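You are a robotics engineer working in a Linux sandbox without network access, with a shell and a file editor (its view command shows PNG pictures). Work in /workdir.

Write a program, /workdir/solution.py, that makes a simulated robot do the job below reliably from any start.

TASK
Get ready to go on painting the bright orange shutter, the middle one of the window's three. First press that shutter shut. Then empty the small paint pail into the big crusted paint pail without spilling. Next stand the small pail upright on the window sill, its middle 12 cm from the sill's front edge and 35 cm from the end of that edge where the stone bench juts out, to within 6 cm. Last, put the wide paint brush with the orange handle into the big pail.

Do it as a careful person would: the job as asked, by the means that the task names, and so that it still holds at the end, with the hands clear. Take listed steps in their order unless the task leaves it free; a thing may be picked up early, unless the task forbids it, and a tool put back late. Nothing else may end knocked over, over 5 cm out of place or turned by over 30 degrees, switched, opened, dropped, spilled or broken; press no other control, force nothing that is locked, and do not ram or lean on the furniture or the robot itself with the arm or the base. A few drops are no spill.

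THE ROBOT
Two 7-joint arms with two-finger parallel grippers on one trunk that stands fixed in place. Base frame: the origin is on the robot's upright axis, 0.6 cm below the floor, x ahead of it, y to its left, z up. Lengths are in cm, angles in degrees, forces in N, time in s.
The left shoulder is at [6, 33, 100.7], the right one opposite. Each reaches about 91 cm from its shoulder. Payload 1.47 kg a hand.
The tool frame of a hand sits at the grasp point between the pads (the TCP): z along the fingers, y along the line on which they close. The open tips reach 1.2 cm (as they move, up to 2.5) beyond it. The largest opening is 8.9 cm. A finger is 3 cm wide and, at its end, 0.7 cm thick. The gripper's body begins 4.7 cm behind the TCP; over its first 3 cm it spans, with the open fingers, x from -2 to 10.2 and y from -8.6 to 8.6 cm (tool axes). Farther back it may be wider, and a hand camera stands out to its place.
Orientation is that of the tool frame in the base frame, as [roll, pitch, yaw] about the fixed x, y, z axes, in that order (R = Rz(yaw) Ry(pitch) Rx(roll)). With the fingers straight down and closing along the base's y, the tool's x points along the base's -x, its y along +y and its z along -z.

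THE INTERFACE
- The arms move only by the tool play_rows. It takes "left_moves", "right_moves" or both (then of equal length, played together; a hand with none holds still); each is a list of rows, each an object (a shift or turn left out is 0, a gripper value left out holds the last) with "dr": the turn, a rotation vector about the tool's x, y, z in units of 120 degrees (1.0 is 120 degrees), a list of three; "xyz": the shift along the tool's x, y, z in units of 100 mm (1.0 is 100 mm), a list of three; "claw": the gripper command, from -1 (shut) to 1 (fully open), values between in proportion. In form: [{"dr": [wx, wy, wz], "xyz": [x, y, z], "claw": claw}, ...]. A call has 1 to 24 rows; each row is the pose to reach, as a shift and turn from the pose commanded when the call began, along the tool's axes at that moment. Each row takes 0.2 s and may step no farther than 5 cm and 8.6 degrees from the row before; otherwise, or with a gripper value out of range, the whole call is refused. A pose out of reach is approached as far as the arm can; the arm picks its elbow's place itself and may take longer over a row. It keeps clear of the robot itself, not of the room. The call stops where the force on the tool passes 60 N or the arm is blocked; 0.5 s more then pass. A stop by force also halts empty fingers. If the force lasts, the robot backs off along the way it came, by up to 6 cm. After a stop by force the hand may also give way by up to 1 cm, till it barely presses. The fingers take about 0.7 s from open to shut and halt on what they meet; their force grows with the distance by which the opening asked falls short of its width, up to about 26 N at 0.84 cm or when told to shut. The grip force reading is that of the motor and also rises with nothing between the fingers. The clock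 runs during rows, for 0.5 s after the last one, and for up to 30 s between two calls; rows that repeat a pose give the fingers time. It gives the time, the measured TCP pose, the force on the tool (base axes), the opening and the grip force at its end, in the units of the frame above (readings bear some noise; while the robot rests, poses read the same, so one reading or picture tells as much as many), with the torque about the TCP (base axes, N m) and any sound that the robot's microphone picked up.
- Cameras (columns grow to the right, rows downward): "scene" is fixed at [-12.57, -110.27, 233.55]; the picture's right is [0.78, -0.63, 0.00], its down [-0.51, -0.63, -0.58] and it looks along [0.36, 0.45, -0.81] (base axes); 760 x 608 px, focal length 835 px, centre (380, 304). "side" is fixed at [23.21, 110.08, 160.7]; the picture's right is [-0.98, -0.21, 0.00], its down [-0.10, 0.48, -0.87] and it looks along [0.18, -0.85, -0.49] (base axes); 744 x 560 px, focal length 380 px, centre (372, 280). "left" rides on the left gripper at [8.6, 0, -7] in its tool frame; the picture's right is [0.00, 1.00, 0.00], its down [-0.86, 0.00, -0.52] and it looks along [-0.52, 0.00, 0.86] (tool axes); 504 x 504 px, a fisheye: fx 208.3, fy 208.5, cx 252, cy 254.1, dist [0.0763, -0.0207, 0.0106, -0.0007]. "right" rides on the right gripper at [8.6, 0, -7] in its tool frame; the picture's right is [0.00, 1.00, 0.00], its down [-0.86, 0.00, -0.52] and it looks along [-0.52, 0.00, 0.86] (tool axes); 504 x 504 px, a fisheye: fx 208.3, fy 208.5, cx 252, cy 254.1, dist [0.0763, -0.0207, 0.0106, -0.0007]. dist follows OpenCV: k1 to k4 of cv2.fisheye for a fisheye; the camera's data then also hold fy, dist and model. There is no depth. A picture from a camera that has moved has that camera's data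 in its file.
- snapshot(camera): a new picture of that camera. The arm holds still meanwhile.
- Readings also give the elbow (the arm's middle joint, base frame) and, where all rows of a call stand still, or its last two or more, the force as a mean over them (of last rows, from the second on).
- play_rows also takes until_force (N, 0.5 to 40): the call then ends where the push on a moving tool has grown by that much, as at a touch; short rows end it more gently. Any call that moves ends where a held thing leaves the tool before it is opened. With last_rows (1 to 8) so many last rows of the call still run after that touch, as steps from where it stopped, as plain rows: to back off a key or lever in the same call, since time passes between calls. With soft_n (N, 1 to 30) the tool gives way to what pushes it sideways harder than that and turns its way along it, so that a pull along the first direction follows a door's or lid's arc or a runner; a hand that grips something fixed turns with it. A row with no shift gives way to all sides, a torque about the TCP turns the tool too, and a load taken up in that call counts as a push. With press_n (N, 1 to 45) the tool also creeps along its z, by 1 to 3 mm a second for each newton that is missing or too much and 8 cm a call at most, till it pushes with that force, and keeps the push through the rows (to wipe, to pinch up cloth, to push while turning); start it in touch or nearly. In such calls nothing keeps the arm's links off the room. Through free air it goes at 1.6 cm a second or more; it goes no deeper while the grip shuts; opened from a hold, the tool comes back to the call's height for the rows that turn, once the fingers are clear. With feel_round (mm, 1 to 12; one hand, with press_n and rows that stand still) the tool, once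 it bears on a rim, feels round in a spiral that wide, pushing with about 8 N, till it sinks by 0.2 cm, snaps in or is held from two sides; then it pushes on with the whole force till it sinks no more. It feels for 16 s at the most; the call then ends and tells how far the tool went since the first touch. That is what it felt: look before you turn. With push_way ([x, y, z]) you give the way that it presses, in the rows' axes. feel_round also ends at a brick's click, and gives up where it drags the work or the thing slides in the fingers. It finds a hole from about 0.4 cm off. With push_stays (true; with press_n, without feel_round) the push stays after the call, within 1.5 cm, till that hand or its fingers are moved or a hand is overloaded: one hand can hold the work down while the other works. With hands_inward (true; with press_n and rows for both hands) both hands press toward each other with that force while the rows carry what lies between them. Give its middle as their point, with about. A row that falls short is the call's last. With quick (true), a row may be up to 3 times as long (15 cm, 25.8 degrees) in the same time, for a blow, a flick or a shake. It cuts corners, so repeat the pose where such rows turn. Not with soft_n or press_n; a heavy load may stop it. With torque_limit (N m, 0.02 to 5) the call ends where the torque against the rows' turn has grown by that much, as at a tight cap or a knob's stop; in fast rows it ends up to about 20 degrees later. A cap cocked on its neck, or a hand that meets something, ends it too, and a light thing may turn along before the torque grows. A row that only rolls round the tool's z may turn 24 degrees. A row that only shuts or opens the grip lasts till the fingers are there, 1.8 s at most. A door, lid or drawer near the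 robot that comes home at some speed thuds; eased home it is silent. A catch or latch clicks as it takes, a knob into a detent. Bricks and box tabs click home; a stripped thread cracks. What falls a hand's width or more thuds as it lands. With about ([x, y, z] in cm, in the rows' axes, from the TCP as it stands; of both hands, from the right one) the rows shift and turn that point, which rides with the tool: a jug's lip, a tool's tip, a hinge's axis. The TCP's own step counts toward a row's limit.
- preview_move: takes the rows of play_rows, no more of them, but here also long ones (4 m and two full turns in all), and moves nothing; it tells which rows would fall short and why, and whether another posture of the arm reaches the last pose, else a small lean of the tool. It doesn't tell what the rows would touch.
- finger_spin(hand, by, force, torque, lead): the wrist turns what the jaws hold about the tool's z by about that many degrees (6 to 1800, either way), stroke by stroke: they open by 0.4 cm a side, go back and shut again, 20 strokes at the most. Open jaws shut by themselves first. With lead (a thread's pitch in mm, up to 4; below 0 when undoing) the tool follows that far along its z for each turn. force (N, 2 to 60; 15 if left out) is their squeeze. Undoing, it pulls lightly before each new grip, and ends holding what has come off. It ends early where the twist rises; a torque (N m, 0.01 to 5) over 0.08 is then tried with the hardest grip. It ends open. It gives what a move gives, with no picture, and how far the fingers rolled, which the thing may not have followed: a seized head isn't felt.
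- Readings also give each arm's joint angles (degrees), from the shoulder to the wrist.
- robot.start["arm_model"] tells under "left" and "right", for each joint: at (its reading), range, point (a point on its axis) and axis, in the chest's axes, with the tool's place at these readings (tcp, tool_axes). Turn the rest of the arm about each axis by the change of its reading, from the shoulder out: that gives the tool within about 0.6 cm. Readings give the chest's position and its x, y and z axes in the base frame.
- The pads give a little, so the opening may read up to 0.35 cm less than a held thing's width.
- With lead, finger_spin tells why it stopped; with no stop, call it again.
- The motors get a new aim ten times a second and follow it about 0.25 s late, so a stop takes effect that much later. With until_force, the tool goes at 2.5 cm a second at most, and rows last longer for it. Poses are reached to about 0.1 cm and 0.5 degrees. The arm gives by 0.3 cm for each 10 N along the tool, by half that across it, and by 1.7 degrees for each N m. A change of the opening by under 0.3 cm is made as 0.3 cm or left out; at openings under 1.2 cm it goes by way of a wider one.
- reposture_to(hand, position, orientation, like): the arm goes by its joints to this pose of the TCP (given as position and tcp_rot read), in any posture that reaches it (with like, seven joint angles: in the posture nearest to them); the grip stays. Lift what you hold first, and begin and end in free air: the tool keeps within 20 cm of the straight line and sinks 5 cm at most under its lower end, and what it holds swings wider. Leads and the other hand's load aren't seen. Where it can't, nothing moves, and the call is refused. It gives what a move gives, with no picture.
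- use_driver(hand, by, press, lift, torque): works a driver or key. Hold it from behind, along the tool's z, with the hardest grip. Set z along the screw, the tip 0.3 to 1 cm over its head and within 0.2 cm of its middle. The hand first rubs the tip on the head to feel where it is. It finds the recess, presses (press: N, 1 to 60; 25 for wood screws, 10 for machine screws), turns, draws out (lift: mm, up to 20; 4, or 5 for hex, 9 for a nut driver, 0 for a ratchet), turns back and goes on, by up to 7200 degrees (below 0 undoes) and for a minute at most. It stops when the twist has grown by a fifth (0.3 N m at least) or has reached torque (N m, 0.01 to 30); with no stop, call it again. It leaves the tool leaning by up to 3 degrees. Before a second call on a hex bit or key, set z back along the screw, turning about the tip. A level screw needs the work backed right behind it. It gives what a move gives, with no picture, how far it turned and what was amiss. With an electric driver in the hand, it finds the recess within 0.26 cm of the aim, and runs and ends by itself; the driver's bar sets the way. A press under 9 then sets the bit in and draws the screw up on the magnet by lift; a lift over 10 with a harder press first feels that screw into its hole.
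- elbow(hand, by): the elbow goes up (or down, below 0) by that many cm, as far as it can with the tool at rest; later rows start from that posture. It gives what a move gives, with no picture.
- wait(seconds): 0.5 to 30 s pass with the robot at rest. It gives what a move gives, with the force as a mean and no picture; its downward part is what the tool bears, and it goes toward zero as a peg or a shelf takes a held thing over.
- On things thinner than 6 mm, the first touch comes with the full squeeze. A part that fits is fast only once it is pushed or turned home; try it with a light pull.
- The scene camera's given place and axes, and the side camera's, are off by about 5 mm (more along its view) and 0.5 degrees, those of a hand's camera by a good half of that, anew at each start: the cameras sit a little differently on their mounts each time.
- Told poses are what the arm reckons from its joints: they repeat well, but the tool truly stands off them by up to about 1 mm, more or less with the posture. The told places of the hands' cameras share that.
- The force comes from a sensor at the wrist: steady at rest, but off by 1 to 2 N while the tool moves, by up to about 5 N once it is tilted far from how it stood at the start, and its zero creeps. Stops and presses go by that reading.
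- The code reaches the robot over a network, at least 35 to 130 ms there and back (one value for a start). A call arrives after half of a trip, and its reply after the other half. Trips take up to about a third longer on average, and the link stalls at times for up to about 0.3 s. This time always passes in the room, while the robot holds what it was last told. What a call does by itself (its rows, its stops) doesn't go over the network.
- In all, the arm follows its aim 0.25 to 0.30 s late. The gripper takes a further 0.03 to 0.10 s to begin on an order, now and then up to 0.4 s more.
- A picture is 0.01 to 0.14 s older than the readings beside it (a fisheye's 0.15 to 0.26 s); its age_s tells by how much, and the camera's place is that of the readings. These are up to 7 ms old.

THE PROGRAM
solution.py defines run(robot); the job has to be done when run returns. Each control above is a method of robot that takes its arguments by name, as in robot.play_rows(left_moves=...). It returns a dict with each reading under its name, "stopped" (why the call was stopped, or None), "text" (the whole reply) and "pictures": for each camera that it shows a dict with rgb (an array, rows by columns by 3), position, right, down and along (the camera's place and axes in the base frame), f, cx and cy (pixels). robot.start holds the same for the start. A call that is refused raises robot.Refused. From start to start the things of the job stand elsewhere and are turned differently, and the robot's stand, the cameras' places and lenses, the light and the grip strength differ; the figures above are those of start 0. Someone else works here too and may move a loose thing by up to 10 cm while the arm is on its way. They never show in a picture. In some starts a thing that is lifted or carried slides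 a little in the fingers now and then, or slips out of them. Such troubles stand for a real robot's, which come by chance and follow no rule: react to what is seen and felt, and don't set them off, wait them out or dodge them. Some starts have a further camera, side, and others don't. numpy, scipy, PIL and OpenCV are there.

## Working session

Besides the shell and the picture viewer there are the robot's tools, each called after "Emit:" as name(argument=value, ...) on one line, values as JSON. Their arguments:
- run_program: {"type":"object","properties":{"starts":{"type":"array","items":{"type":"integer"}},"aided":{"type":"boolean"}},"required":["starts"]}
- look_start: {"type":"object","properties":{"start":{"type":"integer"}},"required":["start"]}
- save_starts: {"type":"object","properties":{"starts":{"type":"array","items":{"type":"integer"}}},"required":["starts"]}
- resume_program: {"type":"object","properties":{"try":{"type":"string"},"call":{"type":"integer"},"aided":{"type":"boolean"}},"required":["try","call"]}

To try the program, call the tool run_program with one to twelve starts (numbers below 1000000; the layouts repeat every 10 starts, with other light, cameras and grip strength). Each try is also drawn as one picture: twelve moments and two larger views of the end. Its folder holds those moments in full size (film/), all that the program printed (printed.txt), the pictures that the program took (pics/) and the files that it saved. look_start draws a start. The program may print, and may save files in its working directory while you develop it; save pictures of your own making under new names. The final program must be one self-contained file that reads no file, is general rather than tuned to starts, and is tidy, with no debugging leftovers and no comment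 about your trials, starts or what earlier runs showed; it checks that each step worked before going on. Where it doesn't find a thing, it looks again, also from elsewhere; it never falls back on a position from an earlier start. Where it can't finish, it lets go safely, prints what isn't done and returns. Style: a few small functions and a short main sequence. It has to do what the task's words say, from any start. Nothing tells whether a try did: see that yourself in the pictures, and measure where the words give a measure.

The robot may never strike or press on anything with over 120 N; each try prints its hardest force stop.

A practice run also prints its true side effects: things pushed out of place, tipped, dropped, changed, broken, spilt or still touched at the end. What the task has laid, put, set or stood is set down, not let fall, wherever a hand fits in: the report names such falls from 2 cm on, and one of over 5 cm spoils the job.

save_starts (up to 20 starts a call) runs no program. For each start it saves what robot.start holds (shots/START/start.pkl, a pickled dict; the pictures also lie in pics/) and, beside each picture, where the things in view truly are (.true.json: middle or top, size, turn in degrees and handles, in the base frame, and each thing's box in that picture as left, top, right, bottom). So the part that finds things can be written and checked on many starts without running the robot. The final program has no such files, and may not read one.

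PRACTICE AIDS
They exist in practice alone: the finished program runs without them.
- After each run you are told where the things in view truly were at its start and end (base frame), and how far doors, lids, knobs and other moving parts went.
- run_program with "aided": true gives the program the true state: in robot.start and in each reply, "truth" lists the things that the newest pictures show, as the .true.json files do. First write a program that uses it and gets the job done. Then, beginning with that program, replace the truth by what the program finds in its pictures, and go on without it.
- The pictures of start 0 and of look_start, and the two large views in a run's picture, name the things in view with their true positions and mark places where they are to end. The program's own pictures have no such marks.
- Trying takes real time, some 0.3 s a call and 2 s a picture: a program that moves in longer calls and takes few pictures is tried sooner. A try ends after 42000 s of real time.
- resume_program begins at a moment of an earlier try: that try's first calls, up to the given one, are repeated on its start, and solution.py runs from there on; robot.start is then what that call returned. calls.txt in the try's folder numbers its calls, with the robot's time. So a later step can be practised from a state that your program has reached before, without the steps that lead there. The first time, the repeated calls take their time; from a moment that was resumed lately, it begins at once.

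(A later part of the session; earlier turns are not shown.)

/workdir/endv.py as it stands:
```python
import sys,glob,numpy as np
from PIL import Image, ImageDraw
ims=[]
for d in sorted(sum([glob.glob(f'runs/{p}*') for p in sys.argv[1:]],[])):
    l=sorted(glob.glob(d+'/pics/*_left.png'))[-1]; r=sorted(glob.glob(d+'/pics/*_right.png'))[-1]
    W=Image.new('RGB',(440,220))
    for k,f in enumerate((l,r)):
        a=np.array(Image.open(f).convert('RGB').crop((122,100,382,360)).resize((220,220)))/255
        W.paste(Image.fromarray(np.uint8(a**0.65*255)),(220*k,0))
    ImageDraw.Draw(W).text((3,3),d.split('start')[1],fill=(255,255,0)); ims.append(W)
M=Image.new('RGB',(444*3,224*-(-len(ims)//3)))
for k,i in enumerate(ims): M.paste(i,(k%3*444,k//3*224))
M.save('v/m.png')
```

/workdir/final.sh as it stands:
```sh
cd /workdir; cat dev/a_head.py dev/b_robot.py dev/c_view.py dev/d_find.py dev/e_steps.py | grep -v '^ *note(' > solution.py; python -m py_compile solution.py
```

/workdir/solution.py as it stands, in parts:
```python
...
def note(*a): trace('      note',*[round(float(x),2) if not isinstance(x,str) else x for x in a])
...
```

Emit:
run_program(starts=[0,6,7], aided=true)

```text
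start 0: the program ran to its end; ended at 231 s after 157 calls; force stops 0; side effects: none; picture: runs/020_start0/film.png
truly, at the start (base frame, cm): orange shutter middle [60.7, -79.3, 129.8], turned to 13.0 degrees (shut 0.0, open 100.0); small paint pail middle [57.2, 27.8, 78.9], turned 40.0 degrees; crusted paint pail middle [55.2, -4.1, 80.7], turned 85.0 degrees; wide window sill top [58.0, 34.4, 72.6], turned -94.0 degrees; wide paint brush middle [42.9, -72.6, 73.5], turned 24.0 degrees
truly, at the end (base frame, cm): orange shutter middle [64.9, -79.5, 129.8], turned to -0.0 degrees (shut 0.0, open 100.0); small paint pail middle [56.5, 30.9, 78.9], turned 38.0 degrees; crusted paint pail middle [55.2, -4.1, 80.7], turned 85.0 degrees; wide window sill top [58.0, 34.4, 72.6], turned -94.0 degrees; wide paint brush middle [53.1, -6.3, 82.0], turned 46.0 degrees; bristles middle [59.8, 0.7, 74.9], turned to -1.1 degrees (shut 0.0, open 28.0); dull red shutter foot bolt middle [66.7, -21.8, 78.4], slid to 2.5 (shut 2.5, open 0.0); water spray bottle trigger middle [68.2, 56.7, 90.7], turned to -0.0 degrees (shut 0.0, open 20.0); water spray bottle middle [65.2, 55.9, 83.9], turned -164.0 degrees; dull red shutter middle [68.2, -37.5, 129.7], turned to 0.0 degrees (shut 0.0, open 100.0)
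truly, parts that move: orange shutter turns from 0 (shut) to 100 (open) degrees: 13 at the start, -0 to 13 on the way, -0 at the end; water spray bottle trigger turns from 0 (shut) to 20 (open) degrees: -0 at the start, -0 to -0 on the way, -0 at the end; orange shutter foot bolt slides from 25 (shut) to 0 (open) mm: 0 at the start, 0 to 0 on the way, 0 at the end; bristles turns from 0 (shut) to 28 (open) degrees: 0.2 at the start, -5.7 to 0.4 on the way, -1.1 at the end; brown shutter foot bolt slides from 25 (shut) to 0 (open) mm: 0 at the start, 0 to 0 on the way, 0 at the end; dull red shutter turns from 0 (shut) to 100 (open) degrees: 0 at the start, 0 to 0 on the way, 0 at the end; dull red shutter foot bolt slides from 25 (shut) to 0 (open) mm: 25 at the start, 25 to 25 on the way, 25 at the end
frame err [ 0.5 -0.5 -0.2] -0.6
INJECT edge
put_brush: laid at the edge
All done.

start 6: the program ran to its end; ended at 225 s after 156 calls; force stops 0; side effects: none; picture: runs/020_start6/film.png
truly, at the start (base frame, cm): orange shutter middle [60.7, -59.6, 128.5], turned to 13.0 degrees (shut 0.0, open 100.0); small paint pail middle [38.7, 39.6, 77.5], turned 52.0 degrees; crusted paint pail middle [46.1, 12.0, 79.3], turned -178.0 degrees; wide window sill top [42.4, 52.7, 71.3], turned -87.0 degrees; wide paint brush middle [42.1, -55.4, 72.1], turned 31.0 degrees
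truly, at the end (base frame, cm): orange shutter middle [64.9, -59.2, 128.5], turned to -0.0 degrees (shut 0.0, open 100.0); small paint pail middle [41.7, 49.1, 77.5], turned 96.0 degrees; crusted paint pail middle [46.1, 12.0, 79.3], turned -178.0 degrees; wide window sill top [42.4, 52.7, 71.3], turned -87.0 degrees; wide paint brush middle [44.2, 9.6, 81.0], turned 52.0 degrees; bristles middle [50.2, 17.3, 74.0], turned to 0.0 degrees (shut 0.0, open 28.0); dull red shutter foot bolt middle [58.7, -1.8, 77.1], slid to 2.5 (shut 2.5, open 0.0); water spray bottle trigger middle [49.4, 76.2, 89.3], turned to -0.0 degrees (shut 0.0, open 20.0); water spray bottle middle [46.6, 74.9, 82.5], turned -157.0 degrees; dull red shutter middle [62.3, -17.1, 128.3], turned to 0.0 degrees (shut 0.0, open 100.0)
truly, parts that move: orange shutter turns from 0 (shut) to 100 (open) degrees: 13 at the start, -0 to 13 on the way, -0 at the end; water spray bottle trigger turns from 0 (shut) to 20 (open) degrees: -0 at the start, -0 to -0 on the way, -0 at the end; dull red shutter turns from 0 (shut) to 100 (open) degrees: 0 at the start, 0 to 0 on the way, 0 at the end; dull red shutter foot bolt slides from 25 (shut) to 0 (open) mm: 25 at the start, 25 to 25 on the way, 25 at the end; orange shutter foot bolt slides from 25 (shut) to 0 (open) mm: 0 at the start, 0 to 0 on the way, 0 at the end; bristles turns from 0 (shut) to 28 (open) degrees: 0.2 at the start, 0 to 0.4 on the way, 0 at the end; brown shutter foot bolt slides from 25 (shut) to 0 (open) mm: 0 at the start, 0 to 0 on the way, 0 at the end
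frame err [ 0.6 -0.7 -0.2] -0.0
INJECT edge
put_brush: laid at the edge
All done.

start 7: the program ran to its end; ended at 236 s after 160 calls; force stops 0; side effects: none; picture: runs/020_start7/film.png
truly, at the start (base frame, cm): orange shutter middle [74.8, -67.3, 130.0], turned to 13.0 degrees (shut 0.0, open 100.0); small paint pail middle [59.5, 32.8, 79.1], turned 127.0 degrees; crusted paint pail middle [53.6, -4.5, 80.9], turned 1.0 degrees; wide window sill top [53.1, 44.3, 72.8], turned -85.0 degrees; wide paint brush middle [56.0, -63.7, 73.7], turned 33.0 degrees
truly, at the end (base frame, cm): orange shutter middle [78.9, -66.8, 130.0], turned to -0.0 degrees (shut 0.0, open 100.0); small paint pail middle [51.6, 41.4, 79.1], turned 154.0 degrees; crusted paint pail middle [53.6, -4.5, 80.9], turned 1.0 degrees; wide window sill top [53.1, 44.3, 72.8], turned -85.0 degrees; wide paint brush middle [51.8, -6.9, 82.2], turned 54.0 degrees; bristles middle [57.5, 0.9, 75.1], turned to -0.9 degrees (shut 0.0, open 28.0); dull red shutter foot bolt middle [71.0, -9.6, 78.6], slid to 2.5 (shut 2.5, open 0.0); water spray bottle trigger middle [59.3, 68.0, 90.9], turned to -0.0 degrees (shut 0.0, open 20.0); water spray bottle middle [56.5, 66.7, 84.1], turned -155.0 degrees; dull red shutter middle [75.1, -24.8, 129.9], turned to 0.0 degrees (shut 0.0, open 100.0)
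truly, parts that move: orange shutter turns from 0 (shut) to 100 (open) degrees: 13 at the start, -0 to 13 on the way, -0 at the end; water spray bottle trigger turns from 0 (shut) to 20 (open) degrees: -0 at the start, -0 to -0 on the way, -0 at the end; dull red shutter foot bolt slides from 25 (shut) to 0 (open) mm: 25 at the start, 25 to 25 on the way, 25 at the end; orange shutter foot bolt slides from 25 (shut) to 0 (open) mm: 0 at the start, 0 to 0 on the way, 0 at the end; bristles turns from 0 (shut) to 28 (open) degrees: 0.2 at the start, -4.7 to 0.5 on the way, -0.9 at the end; brown shutter foot bolt slides from 25 (shut) to 0 (open) mm: 0 at the start, 0 to 0 on the way, 0 at the end; dull red shutter turns from 0 (shut) to 100 (open) degrees: 0 at the start, 0 to 0 on the way, 0 at the end
frame err [-0.1  0.1  0.1] -0.0
INJECT edge
put_brush: laid at the edge
moved put_brush/take_brush/take_brush/grip wide paint brush [   0.5 -112.2    0.6] -> [   1.  -113.     0.7] 2 21.0 24.0
All done.
```

```bash
cd /workdir && sh final.sh; grep -c "note(\|truth\|open(\|INJECT\|pickle" solution.py; diff solution.py old/solution_23of23.py; md5sum solution.py
```

```text
0
673,674c673,675
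<     overhangs = not hand.meets(shift(z=-2) @ pose, 3)
<     hand.go(shift(z=1.5 if overhangs else 0.15) @ hand.pose)
---
>     if not hand.meets(shift(z=-2) @ pose, 3):
>         raise Trouble('the fingers did not meet the sill beside the handle')
>     hand.go(shift(z=0.15) @ hand.pose)
697c698
<     aloft = shift(11, hand.held[1, 3], 30) @ turn('z', bearing(hand.held[:2, 0])) @ turn('y', BRUSH_SLOPE)
---
>     aloft = shift(9, hand.held[1, 3], 30) @ turn('z', bearing(hand.held[:2, 0])) @ turn('y', BRUSH_SLOPE)
ebd29ae02f4365dffe6c4631ab05f232  solution.py
```

Emit:
run_program(starts=[51230,62341,73452,84563,95674,106785,217896,328907,439018,540129,651234,762348])

```text
start 51230: the program ran to its end; ended at 194 s after 133 calls; force stops 0; side effects: none; picture: runs/021_start51230/film.png
truly, at the start (base frame, cm): orange shutter middle [60.7, -79.3, 129.8], turned to 13.0 degrees (shut 0.0, open 100.0); small paint pail middle [57.2, 27.8, 78.9], turned 40.0 degrees; crusted paint pail middle [55.2, -4.1, 80.7], turned 85.0 degrees; wide window sill top [58.0, 34.4, 72.6], turned -94.0 degrees; wide paint brush middle [42.9, -72.6, 73.5], turned 24.0 degrees
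truly, at the end (base frame, cm): orange shutter middle [64.9, -79.5, 129.8], turned to -0.0 degrees (shut 0.0, open 100.0); small paint pail middle [57.5, 31.9, 78.9], turned 34.0 degrees; crusted paint pail middle [55.2, -4.1, 80.7], turned 85.0 degrees; wide window sill top [58.0, 34.4, 72.6], turned -94.0 degrees; wide paint brush middle [53.2, -6.3, 82.3], turned 47.0 degrees; bristles middle [59.8, 0.8, 75.2], turned to -1.3 degrees (shut 0.0, open 28.0); water spray bottle trigger middle [68.2, 56.7, 90.7], turned to -0.0 degrees (shut 0.0, open 20.0); dull red shutter foot bolt middle [66.7, -21.8, 78.4], slid to 2.5 (shut 2.5, open 0.0); water spray bottle middle [65.2, 55.9, 83.9], turned -164.0 degrees; dull red shutter middle [68.2, -37.5, 129.7], turned to 0.0 degrees (shut 0.0, open 100.0)
truly, parts that move: orange shutter turns from 0 (shut) to 100 (open) degrees: 13 at the start, -0 to 13 on the way, -0 at the end; water spray bottle trigger turns from 0 (shut) to 20 (open) degrees: -0 at the start, -0 to -0 on the way, -0 at the end; orange shutter foot bolt slides from 25 (shut) to 0 (open) mm: 0 at the start, 0 to 0 on the way, 0 at the end; bristles turns from 0 (shut) to 28 (open) degrees: 0.2 at the start, -4.5 to 0.3 on the way, -1.3 at the end; brown shutter foot bolt slides from 25 (shut) to 0 (open) mm: 0 at the start, 0 to 0 on the way, 0 at the end; dull red shutter turns from 0 (shut) to 100 (open) degrees: 0 at the start, 0 to 0 on the way, 0 at the end; dull red shutter foot bolt slides from 25 (shut) to 0 (open) mm: 25 at the start, 25 to 25 on the way, 25 at the end
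All done.

start 62341: the program ran to its end; ended at 197 s after 131 calls; force stops 0; side effects: none; picture: runs/021_start62341/film.png
truly, at the start (base frame, cm): orange shutter middle [82.2, -65.8, 130.2], turned to 13.0 degrees (shut 0.0, open 100.0); small paint pail middle [66.7, 41.8, 79.3], turned 65.0 degrees; crusted paint pail middle [68.9, 6.2, 81.0], turned -79.0 degrees; wide paint brush middle [63.6, -61.3, 73.8], turned 30.0 degrees
truly, at the end (base frame, cm): orange shutter middle [86.4, -65.5, 130.2], turned to -0.0 degrees (shut 0.0, open 100.0); small paint pail middle [65.9, 43.0, 79.3], turned 60.0 degrees; crusted paint pail middle [68.9, 6.2, 81.0], turned -79.0 degrees; wide window sill top [65.8, 46.8, 73.0], turned -88.0 degrees; wide paint brush middle [66.9, 3.9, 82.5], turned 54.0 degrees; bristles middle [72.7, 11.7, 75.4], turned to -1.7 degrees (shut 0.0, open 28.0); water spray bottle trigger middle [73.2, 70.1, 91.0], turned to -0.0 degrees (shut 0.0, open 20.0); dull red shutter foot bolt middle [81.2, -7.9, 78.8], slid to 2.5 (shut 2.5, open 0.0); water spray bottle middle [70.4, 69.0, 84.2], turned -158.0 degrees; dull red shutter middle [84.6, -23.3, 130.1], turned to 0.0 degrees (shut 0.0, open 100.0)
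truly, parts that move: orange shutter turns from 0 (shut) to 100 (open) degrees: 13 at the start, -0 to 13 on the way, -0 at the end; water spray bottle trigger turns from 0 (shut) to 20 (open) degrees: -0 at the start, -0 to -0 on the way, -0 at the end; dull red shutter foot bolt slides from 25 (shut) to 0 (open) mm: 25 at the start, 25 to 25 on the way, 25 at the end; orange shutter foot bolt slides from 25 (shut) to 0 (open) mm: 0 at the start, 0 to 0 on the way, 0 at the end; bristles turns from 0 (shut) to 28 (open) degrees: 0.2 at the start, -4.7 to 0.4 on the way, -1.7 at the end; brown shutter foot bolt slides from 25 (shut) to 0 (open) mm: 0 at the start, 0 to 0 on the way, 0 at the end; dull red shutter turns from 0 (shut) to 100 (open) degrees: 0 at the start, 0 to 0 on the way, 0 at the end
All done.

start 73452: the program ran to its end; ended at 208 s after 132 calls; force stops 0; side effects: none; picture: runs/021_start73452/film.png
truly, at the start (base frame, cm): orange shutter middle [67.3, -74.2, 128.9], turned to 13.0 degrees (shut 0.0, open 100.0); small paint pail middle [57.0, 25.0, 77.9], turned 81.0 degrees; crusted paint pail middle [51.5, -4.6, 79.7], turned -87.0 degrees; wide window sill top [50.7, 38.3, 71.6], turned -87.0 degrees; wide paint brush middle [48.7, -69.8, 72.5], turned 31.0 degrees
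truly, at the end (base frame, cm): orange shutter middle [71.4, -73.9, 128.9], turned to -0.0 degrees (shut 0.0, open 100.0); small paint pail middle [50.1, 35.6, 77.9], turned 95.0 degrees; crusted paint pail middle [51.5, -4.6, 79.7], turned -87.0 degrees; wide window sill top [50.7, 38.3, 71.6], turned -87.0 degrees; wide paint brush middle [49.7, -7.0, 81.1], turned 50.0 degrees; bristles middle [55.9, 0.4, 74.0], turned to -1.5 degrees (shut 0.0, open 28.0); dull red shutter foot bolt middle [66.2, -16.4, 77.4], slid to 2.5 (shut 2.5, open 0.0); water spray bottle trigger middle [58.1, 61.7, 89.7], turned to -0.0 degrees (shut 0.0, open 20.0); water spray bottle middle [55.3, 60.5, 82.9], turned -157.0 degrees; dull red shutter middle [69.6, -31.8, 128.7], turned to 0.0 degrees (shut 0.0, open 100.0)
truly, parts that move: orange shutter turns from 0 (shut) to 100 (open) degrees: 13 at the start, -0 to 13 on the way, -0 at the end; water spray bottle trigger turns from 0 (shut) to 20 (open) degrees: -0 at the start, -0 to -0 on the way, -0 at the end; orange shutter foot bolt slides from 25 (shut) to 0 (open) mm: 0 at the start, 0 to 0 on the way, 0 at the end; bristles turns from 0 (shut) to 28 (open) degrees: 0.2 at the start, -8.3 to 0.3 on the way, -1.5 at the end; brown shutter foot bolt slides from 25 (shut) to 0 (open) mm: 0 at the start, 0 to 0 on the way, 0 at the end; dull red shutter turns from 0 (shut) to 100 (open) degrees: 0 at the start, 0 to 0 on the way, 0 at the end; dull red shutter foot bolt slides from 25 (shut) to 0 (open) mm: 25 at the start, 25 to 25 on the way, 25 at the end
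All done.

start 84563: the program ran to its end; ended at 205 s after 133 calls; force stops 0; side effects: none; picture: runs/021_start84563/film.png
truly, at the start (base frame, cm): orange shutter middle [59.4, -81.9, 128.5], turned to 13.0 degrees (shut 0.0, open 100.0); small paint pail middle [58.7, 20.3, 77.6], turned 155.0 degrees; crusted paint pail middle [50.7, -15.4, 79.3], turned -12.0 degrees; wide window sill top [55.3, 31.8, 71.3], turned -94.0 degrees; wide paint brush middle [41.5, -75.4, 72.1], turned 24.0 degrees; dull red shutter middle [66.3, -39.9, 128.4], turned to 0.0 degrees (shut 0.0, open 100.0)
truly, at the end (base frame, cm): orange shutter middle [63.6, -82.0, 128.5], turned to -0.0 degrees (shut 0.0, open 100.0); small paint pail middle [54.2, 28.4, 77.6], turned 154.0 degrees; crusted paint pail middle [50.7, -15.4, 79.3], turned -12.0 degrees; wide window sill top [55.3, 31.8, 71.3], turned -94.0 degrees; wide paint brush middle [48.6, -17.6, 80.7], turned 48.0 degrees; dull red shutter foot bolt middle [64.6, -24.3, 77.1], slid to 2.5 (shut 2.5, open 0.0); water spray bottle trigger middle [65.1, 54.2, 89.3], turned to -0.0 degrees (shut 0.0, open 20.0); water spray bottle middle [62.2, 53.4, 82.5], turned -164.0 degrees; dull red shutter middle [66.3, -39.9, 128.4], turned to 0.0 degrees (shut 0.0, open 100.0)
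truly, parts that move: orange shutter turns from 0 (shut) to 100 (open) degrees: 13 at the start, -0 to 13 on the way, -0 at the end; dull red shutter turns from 0 (shut) to 100 (open) degrees: 0 at the start, 0 to 0 on the way, 0 at the end; water spray bottle trigger turns from 0 (shut) to 20 (open) degrees: -0 at the start, -0 to -0 on the way, -0 at the end; dull red shutter foot bolt slides from 25 (shut) to 0 (open) mm: 25 at the start, 25 to 25 on the way, 25 at the end; orange shutter foot bolt slides from 25 (shut) to 0 (open) mm: 0 at the start, 0 to 0 on the way, 0 at the end; bristles turns from 0 (shut) to 28 (open) degrees: 0.2 at the start, -5.5 to 0.3 on the way, -1.5 at the end; brown shutter foot bolt slides from 25 (shut) to 0 (open) mm: 0 at the start, 0 to 0 on the way, 0 at the end
All done.

start 95674: the program ran to its end; ended at 197 s after 134 calls; force stops 0; side effects: none; picture: runs/021_start95674/film.png
truly, at the start (base frame, cm): orange shutter middle [46.6, -55.3, 128.3], turned to 13.0 degrees (shut 0.0, open 100.0); small paint pail middle [45.3, 45.1, 77.3], turned 93.0 degrees; crusted paint pail middle [41.4, 9.2, 79.1], turned 30.0 degrees; wide window sill top [47.4, 58.4, 71.0], turned -96.0 degrees; wide paint brush middle [28.9, -48.0, 71.9], turned 22.0 degrees; dull red shutter middle [55.3, -13.7, 128.1], turned to 0.0 degrees (shut 0.0, open 100.0)
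truly, at the end (base frame, cm): orange shutter middle [50.7, -55.6, 128.3], turned to -0.0 degrees (shut 0.0, open 100.0); small paint pail middle [46.8, 56.1, 77.3], turned 89.0 degrees; crusted paint pail middle [41.4, 9.2, 79.1], turned 30.0 degrees; wide window sill top [47.4, 58.4, 71.0], turned -96.0 degrees; wide paint brush middle [39.3, 7.0, 80.7], turned 47.0 degrees; bristles middle [46.0, 14.1, 73.6], turned to -0.7 degrees (shut 0.0, open 28.0); dull red shutter foot bolt middle [54.3, 2.0, 76.8], slid to 2.5 (shut 2.5, open 0.0); water spray bottle trigger middle [58.2, 80.4, 89.1], turned to -0.0 degrees (shut 0.0, open 20.0); water spray bottle middle [55.2, 79.7, 82.3], turned -166.0 degrees; dull red shutter middle [55.3, -13.7, 128.1], turned to 0.0 degrees (shut 0.0, open 100.0)
truly, parts that move: orange shutter turns from 0 (shut) to 100 (open) degrees: 13 at the start, -0 to 13 on the way, -0 at the end; dull red shutter turns from 0 (shut) to 100 (open) degrees: 0 at the start, 0 to 0 on the way, 0 at the end; water spray bottle trigger turns from 0 (shut) to 20 (open) degrees: -0 at the start, -0 to -0 on the way, -0 at the end; dull red shutter foot bolt slides from 25 (shut) to 0 (open) mm: 25 at the start, 25 to 25 on the way, 25 at the end; brown shutter foot bolt slides from 25 (shut) to 0 (open) mm: 0 at the start, 0 to 0 on the way, 0 at the end; orange shutter foot bolt slides from 25 (shut) to 0 (open) mm: 0 at the start, 0 to 0 on the way, 0 at the end; bristles turns from 0 (shut) to 28 (open) degrees: 0.2 at the start, -2.5 to 0.3 on the way, -0.7 at the end
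All done.

start 106785: the program ran to its end; ended at 199 s after 136 calls; force stops 0; side effects: none; picture: runs/021_start106785/film.png
truly, at the start (base frame, cm): orange shutter middle [71.9, -69.6, 128.2], turned to 13.0 degrees (shut 0.0, open 100.0); small paint pail middle [56.0, 30.2, 77.3], turned 142.0 degrees; crusted paint pail middle [55.3, -5.0, 79.0], turned -175.0 degrees; wide window sill top [50.3, 42.0, 71.0], turned -85.0 degrees; wide paint brush middle [53.2, -66.0, 71.8], turned 33.0 degrees
truly, at the end (base frame, cm): orange shutter middle [76.1, -69.1, 128.2], turned to -0.0 degrees (shut 0.0, open 100.0); small paint pail middle [53.4, 37.2, 77.3], turned 115.0 degrees; crusted paint pail middle [55.3, -5.0, 79.0], turned -175.0 degrees; wide window sill top [50.3, 42.0, 71.0], turned -85.0 degrees; wide paint brush middle [53.6, -7.5, 80.5], turned 53.0 degrees; dull red shutter foot bolt middle [68.2, -11.9, 76.8], slid to 2.5 (shut 2.5, open 0.0); bristles middle [59.4, 0.2, 73.3], turned to -1.7 degrees (shut 0.0, open 28.0); water spray bottle trigger middle [56.6, 65.7, 89.0], turned to -0.0 degrees (shut 0.0, open 20.0); dull red shutter middle [72.3, -27.1, 128.1], turned to 0.0 degrees (shut 0.0, open 100.0); water spray bottle middle [53.8, 64.4, 82.2], turned -155.0 degrees
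truly, parts that move: orange shutter turns from 0 (shut) to 100 (open) degrees: 13 at the start, -0 to 13 on the way, -0 at the end; water spray bottle trigger turns from 0 (shut) to 20 (open) degrees: -0 at the start, -0 to -0 on the way, -0 at the end; dull red shutter foot bolt slides from 25 (shut) to 0 (open) mm: 25 at the start, 25 to 25 on the way, 25 at the end; orange shutter foot bolt slides from 25 (shut) to 0 (open) mm: 0 at the start, 0 to 0 on the way, 0 at the end; bristles turns from 0 (shut) to 28 (open) degrees: 0.2 at the start, -4.5 to 0.3 on the way, -1.7 at the end; brown shutter foot bolt slides from 25 (shut) to 0 (open) mm: 0 at the start, 0 to 0 on the way, 0 at the end; dull red shutter turns from 0 (shut) to 100 (open) degrees: 0 at the start, 0 to 0 on the way, 0 at the end
stand_pail: the small pail stands off its place
All done.

start 217896: the program ran to its end; ended at 192 s after 131 calls; force stops 0; side effects: none; picture: runs/021_start217896/film.png
truly, at the start (base frame, cm): orange shutter middle [60.7, -59.6, 128.5], turned to 13.0 degrees (shut 0.0, open 100.0); small paint pail middle [38.7, 39.6, 77.5], turned 52.0 degrees; crusted paint pail middle [46.1, 12.0, 79.3], turned -178.0 degrees; wide window sill top [42.4, 52.7, 71.3], turned -87.0 degrees; wide paint brush middle [42.1, -55.4, 72.1], turned 31.0 degrees
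truly, at the end (base frame, cm): orange shutter middle [64.9, -59.2, 128.5], turned to -0.0 degrees (shut 0.0, open 100.0); small paint pail middle [41.6, 50.1, 77.5], turned 94.0 degrees; crusted paint pail middle [46.1, 12.0, 79.3], turned -178.0 degrees; wide window sill top [42.4, 52.7, 71.3], turned -87.0 degrees; wide paint brush middle [44.3, 9.6, 81.0], turned 54.0 degrees; bristles middle [50.0, 17.5, 74.0], turned to -1.3 degrees (shut 0.0, open 28.0); dull red shutter foot bolt middle [58.7, -1.8, 77.1], slid to 2.5 (shut 2.5, open 0.0); water spray bottle trigger middle [49.4, 76.2, 89.3], turned to -0.0 degrees (shut 0.0, open 20.0); water spray bottle middle [46.6, 74.9, 82.5], turned -157.0 degrees; dull red shutter middle [62.3, -17.1, 128.3], turned to 0.0 degrees (shut 0.0, open 100.0)
truly, parts that move: orange shutter turns from 0 (shut) to 100 (open) degrees: 13 at the start, -0 to 13 on the way, -0 at the end; water spray bottle trigger turns from 0 (shut) to 20 (open) degrees: -0 at the start, -0 to -0 on the way, -0 at the end; dull red shutter turns from 0 (shut) to 100 (open) degrees: 0 at the start, 0 to 0 on the way, 0 at the end; orange shutter foot bolt slides from 25 (shut) to 0 (open) mm: 0 at the start, 0 to 0 on the way, 0 at the end; bristles turns from 0 (shut) to 28 (open) degrees: 0.2 at the start, -4.4 to 0.3 on the way, -1.3 at the end; brown shutter foot bolt slides from 25 (shut) to 0 (open) mm: 0 at the start, 0 to 0 on the way, 0 at the end; dull red shutter foot bolt slides from 25 (shut) to 0 (open) mm: 25 at the start, 25 to 25 on the way, 25 at the end
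All done.

start 328907: the program ran to its end; ended at 198 s after 135 calls; force stops 0; side effects: none; picture: runs/021_start328907/film.png
truly, at the start (base frame, cm): orange shutter middle [74.8, -67.3, 130.0], turned to 13.0 degrees (shut 0.0, open 100.0); small paint pail middle [59.5, 32.8, 79.1], turned 127.0 degrees; crusted paint pail middle [53.6, -4.5, 80.9], turned 1.0 degrees; wide window sill top [53.1, 44.3, 72.8], turned -85.0 degrees; wide paint brush middle [56.0, -63.7, 73.7], turned 33.0 degrees
truly, at the end (base frame, cm): orange shutter middle [78.9, -66.8, 130.0], turned to -0.0 degrees (shut 0.0, open 100.0); small paint pail middle [52.5, 40.8, 79.1], turned 140.0 degrees; crusted paint pail middle [53.6, -4.5, 80.9], turned 1.0 degrees; wide window sill top [53.1, 44.3, 72.8], turned -85.0 degrees; wide paint brush middle [51.8, -6.9, 82.2], turned 54.0 degrees; dull red shutter foot bolt middle [71.0, -9.6, 78.6], slid to 2.5 (shut 2.5, open 0.0); water spray bottle trigger middle [59.3, 68.0, 90.9], turned to -0.0 degrees (shut 0.0, open 20.0); water spray bottle middle [56.5, 66.7, 84.1], turned -155.0 degrees; dull red shutter middle [75.1, -24.8, 129.9], turned to 0.0 degrees (shut 0.0, open 100.0)
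truly, parts that move: orange shutter turns from 0 (shut) to 100 (open) degrees: 13 at the start, -0 to 13 on the way, -0 at the end; water spray bottle trigger turns from 0 (shut) to 20 (open) degrees: -0 at the start, -0 to -0 on the way, -0 at the end; dull red shutter foot bolt slides from 25 (shut) to 0 (open) mm: 25 at the start, 25 to 25 on the way, 25 at the end; orange shutter foot bolt slides from 25 (shut) to 0 (open) mm: 0 at the start, 0 to 0 on the way, 0 at the end; bristles turns from 0 (shut) to 28 (open) degrees: 0.2 at the start, -5.4 to 0.3 on the way, -1.4 at the end; brown shutter foot bolt slides from 25 (shut) to 0 (open) mm: 0 at the start, 0 to 0 on the way, 0 at the end; dull red shutter turns from 0 (shut) to 100 (open) degrees: 0 at the start, 0 to 0 on the way, 0 at the end
All done.

start 439018: the program ran to its end; ended at 190 s after 132 calls; force stops 0; side effects: none; picture: runs/021_start439018/film.png
truly, at the start (base frame, cm): orange shutter middle [46.8, -62.3, 128.8], turned to 13.0 degrees (shut 0.0, open 100.0); small paint pail middle [45.2, 44.2, 77.9], turned -6.0 degrees; crusted paint pail middle [39.9, 12.5, 79.6], turned -101.0 degrees; wide window sill top [46.5, 51.4, 71.6], turned -96.0 degrees; wide paint brush middle [29.0, -55.3, 72.4], turned 22.0 degrees; dull red shutter middle [55.1, -20.6, 128.7], turned to 0.0 degrees (shut 0.0, open 100.0)
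truly, at the end (base frame, cm): orange shutter middle [50.9, -62.6, 128.8], turned to -0.0 degrees (shut 0.0, open 100.0); small paint pail middle [45.2, 48.9, 77.9], turned -5.0 degrees; crusted paint pail middle [39.9, 12.5, 79.6], turned -101.0 degrees; wide window sill top [46.5, 51.4, 71.6], turned -96.0 degrees; wide paint brush middle [37.7, 10.4, 81.7], turned 45.0 degrees; bristles middle [44.6, 17.4, 74.7], turned to -1.8 degrees (shut 0.0, open 28.0); water spray bottle trigger middle [57.1, 73.5, 89.6], turned to -0.0 degrees (shut 0.0, open 20.0); water spray bottle middle [54.1, 72.7, 82.8], turned -166.0 degrees; dull red shutter foot bolt middle [53.9, -4.9, 77.4], slid to 2.5 (shut 2.5, open 0.0); dull red shutter middle [55.1, -20.6, 128.7], turned to 0.0 degrees (shut 0.0, open 100.0)
truly, parts that move: orange shutter turns from 0 (shut) to 100 (open) degrees: 13 at the start, -0 to 13 on the way, -0 at the end; dull red shutter turns from 0 (shut) to 100 (open) degrees: 0 at the start, 0 to 0 on the way, 0 at the end; orange shutter foot bolt slides from 25 (shut) to 0 (open) mm: 0 at the start, 0 to 0 on the way, 0 at the end; water spray bottle trigger turns from 0 (shut) to 20 (open) degrees: -0 at the start, -0 to -0 on the way, -0 at the end; dull red shutter foot bolt slides from 25 (shut) to 0 (open) mm: 25 at the start, 25 to 25 on the way, 25 at the end; brown shutter foot bolt slides from 25 (shut) to 0 (open) mm: 0 at the start, 0 to 0 on the way, 0 at the end; bristles turns from 0 (shut) to 28 (open) degrees: 0.2 at the start, -3.6 to 0.3 on the way, -1.8 at the end
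All done.

start 540129: the program ran to its end; ended at 194 s after 130 calls; force stops 0; side effects: none; picture: runs/021_start540129/film.png
truly, at the start (base frame, cm): orange shutter middle [60.6, -81.1, 129.5], turned to 13.0 degrees (shut 0.0, open 100.0); small paint pail middle [54.8, 22.1, 78.5], turned 85.0 degrees; crusted paint pail middle [51.1, -7.1, 80.3], turned -143.0 degrees; wide window sill top [49.4, 32.0, 72.3], turned -90.0 degrees; wide paint brush middle [42.3, -75.8, 73.1], turned 28.0 degrees; dull red shutter middle [64.9, -38.8, 129.3], turned to 0.0 degrees (shut 0.0, open 100.0)
truly, at the end (base frame, cm): orange shutter middle [64.8, -81.0, 129.5], turned to -0.0 degrees (shut 0.0, open 100.0); small paint pail middle [48.4, 28.6, 78.5], turned 96.0 degrees; crusted paint pail middle [51.1, -7.1, 80.3], turned -143.0 degrees; wide window sill top [49.4, 32.0, 72.3], turned -90.0 degrees; wide paint brush middle [49.2, -9.5, 81.8], turned 50.0 degrees; bristles middle [55.4, -2.1, 74.7], turned to -1.6 degrees (shut 0.0, open 28.0); dull red shutter foot bolt middle [62.2, -23.3, 78.1], slid to 2.5 (shut 2.5, open 0.0); water spray bottle trigger middle [57.8, 55.0, 90.3], turned to -0.0 degrees (shut 0.0, open 20.0); water spray bottle middle [54.9, 54.0, 83.5], turned -160.0 degrees; dull red shutter middle [64.9, -38.8, 129.3], turned to 0.0 degrees (shut 0.0, open 100.0)
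truly, parts that move: orange shutter turns from 0 (shut) to 100 (open) degrees: 13 at the start, -0 to 13 on the way, -0 at the end; dull red shutter turns from 0 (shut) to 100 (open) degrees: 0 at the start, 0 to 0 on the way, 0 at the end; water spray bottle trigger turns from 0 (shut) to 20 (open) degrees: -0 at the start, -0 to -0 on the way, -0 at the end; orange shutter foot bolt slides from 25 (shut) to 0 (open) mm: 0 at the start, 0 to 0 on the way, 0 at the end; bristles turns from 0 (shut) to 28 (open) degrees: 0.2 at the start, -5 to 0.3 on the way, -1.6 at the end; brown shutter foot bolt slides from 25 (shut) to 0 (open) mm: 0 at the start, 0 to 0 on the way, 0 at the end; dull red shutter foot bolt slides from 25 (shut) to 0 (open) mm: 25 at the start, 25 to 25 on the way, 25 at the end
All done.

start 651234: the program ran to its end; ended at 195 s after 135 calls; force stops 0; side effects: none; picture: runs/021_start651234/film.png
truly, at the start (base frame, cm): orange shutter middle [46.6, -55.3, 128.3], turned to 13.0 degrees (shut 0.0, open 100.0); small paint pail middle [45.3, 45.1, 77.3], turned 93.0 degrees; crusted paint pail middle [41.4, 9.2, 79.1], turned 30.0 degrees; wide window sill top [47.4, 58.4, 71.0], turned -96.0 degrees; wide paint brush middle [28.9, -48.0, 71.9], turned 22.0 degrees; dull red shutter middle [55.3, -13.7, 128.1], turned to 0.0 degrees (shut 0.0, open 100.0)
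truly, at the end (base frame, cm): orange shutter middle [50.7, -55.6, 128.3], turned to -0.0 degrees (shut 0.0, open 100.0); small paint pail middle [46.2, 56.0, 77.3], turned 92.0 degrees; crusted paint pail middle [41.4, 9.2, 79.1], turned 30.0 degrees; wide window sill top [47.4, 58.4, 71.0], turned -96.0 degrees; wide paint brush middle [39.2, 7.1, 80.7], turned 42.0 degrees; dull red shutter foot bolt middle [54.3, 2.0, 76.8], slid to 2.5 (shut 2.5, open 0.0); bristles middle [46.4, 13.6, 73.5], turned to -1.3 degrees (shut 0.0, open 28.0); water spray bottle trigger middle [58.2, 80.4, 89.1], turned to -0.0 degrees (shut 0.0, open 20.0); water spray bottle middle [55.2, 79.7, 82.3], turned -166.0 degrees; dull red shutter middle [55.3, -13.7, 128.1], turned to 0.0 degrees (shut 0.0, open 100.0)
truly, parts that move: orange shutter turns from 0 (shut) to 100 (open) degrees: 13 at the start, -0 to 13 on the way, -0 at the end; dull red shutter turns from 0 (shut) to 100 (open) degrees: 0 at the start, 0 to 0 on the way, 0 at the end; water spray bottle trigger turns from 0 (shut) to 20 (open) degrees: -0 at the start, -0 to -0 on the way, -0 at the end; dull red shutter foot bolt slides from 25 (shut) to 0 (open) mm: 25 at the start, 25 to 25 on the way, 25 at the end; brown shutter foot bolt slides from 25 (shut) to 0 (open) mm: 0 at the start, 0 to 0 on the way, 0 at the end; orange shutter foot bolt slides from 25 (shut) to 0 (open) mm: 0 at the start, 0 to 0 on the way, 0 at the end; bristles turns from 0 (shut) to 28 (open) degrees: 0.2 at the start, -4.6 to 0.3 on the way, -1.3 at the end
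All done.

start 762348: the program ran to its end; ended at 204 s after 150 calls; force stops 0; side effects: none; picture: runs/021_start762348/film.png
truly, at the start (base frame, cm): orange shutter middle [46.8, -62.3, 128.8], turned to 13.0 degrees (shut 0.0, open 100.0); small paint pail middle [45.2, 44.2, 77.9], turned -6.0 degrees; crusted paint pail middle [39.9, 12.5, 79.6], turned -101.0 degrees; wide window sill top [46.5, 51.4, 71.6], turned -96.0 degrees; wide paint brush middle [29.0, -55.3, 72.4], turned 22.0 degrees; dull red shutter middle [55.1, -20.6, 128.7], turned to 0.0 degrees (shut 0.0, open 100.0)
truly, at the end (base frame, cm): orange shutter middle [50.9, -62.6, 128.8], turned to -0.0 degrees (shut 0.0, open 100.0); small paint pail middle [45.0, 48.6, 77.9], turned -6.0 degrees; crusted paint pail middle [39.9, 12.5, 79.6], turned -101.0 degrees; wide window sill top [46.5, 51.4, 71.6], turned -96.0 degrees; wide paint brush middle [37.7, 10.6, 81.7], turned 42.0 degrees; bristles middle [45.0, 17.1, 74.7], turned to -0.4 degrees (shut 0.0, open 28.0); water spray bottle trigger middle [57.1, 73.5, 89.6], turned to -0.0 degrees (shut 0.0, open 20.0); dull red shutter foot bolt middle [53.9, -4.9, 77.4], slid to 2.5 (shut 2.5, open 0.0); water spray bottle middle [54.1, 72.7, 82.8], turned -166.0 degrees; dull red shutter middle [55.1, -20.6, 128.7], turned to 0.0 degrees (shut 0.0, open 100.0)
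truly, parts that move: orange shutter turns from 0 (shut) to 100 (open) degrees: 13 at the start, -0 to 13 on the way, -0 at the end; dull red shutter turns from 0 (shut) to 100 (open) degrees: 0 at the start, 0 to 0 on the way, 0 at the end; orange shutter foot bolt slides from 25 (shut) to 0 (open) mm: 0 at the start, 0 to 0 on the way, 0 at the end; water spray bottle trigger turns from 0 (shut) to 20 (open) degrees: -0 at the start, -0 to -0 on the way, -0 at the end; dull red shutter foot bolt slides from 25 (shut) to 0 (open) mm: 25 at the start, 25 to 25 on the way, 25 at the end; brown shutter foot bolt slides from 25 (shut) to 0 (open) mm: 0 at the start, 0 to 0 on the way, 0 at the end; bristles turns from 0 (shut) to 28 (open) degrees: 0.2 at the start, -0.4 to 0.3 on the way, -0.4 at the end
put_brush: the brush is no longer where it was seen
All done.
```

```bash
cd /workdir && python endv.py 021 && ls runs | tail -20 && ls runs/021_start106785 runs/021_start106785/pics && cat runs/021_start106785/printed.txt && wc solution.py
```

```text
019_start5343
019_start6454
019_start7565
019_start8676
019_start9787
020_start0
020_start6
020_start7
021_start106785
021_start217896
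021_start328907
021_start439018
021_start51230
021_start540129
021_start62341
021_start651234
021_start73452
021_start762348
021_start84563
021_start95674
runs/021_start106785:
calls.txt
film
film.png
pics
printed.txt
solution.py

runs/021_start106785/pics:
000_left.json
000_left.png
000_right.json
000_right.png
000_scene.json
000_scene.png
000_side.json
000_side.png
009_left.json
009_left.png
014_left.json
014_left.png
018_left.json
018_left.png
023_left.json
023_left.png
028_left.json
028_left.png
032_left.json
032_left.png
037_left.json
037_left.png
040_left.json
040_left.png
045_right.json
045_right.png
049_right.json
049_right.png
058_right.json
058_right.png
063_left.json
063_left.png
068_right.json
068_right.png
074_left.json
074_left.png
085_right.json
085_right.png
103_right.json
103_right.png
114_left.json
114_left.png
121_left.json
121_left.png
124_right.json
124_right.png
129_right.json
129_right.png
133_right.json
133_right.png
137_right.json
137_right.png
147_right.json
147_right.png
152_right.json
152_right.png
160_right.json
160_right.png
163_left.json
163_left.png
stand_pail: the small pail stands off its place
All done.
  761  3985 32281 solution.py
```

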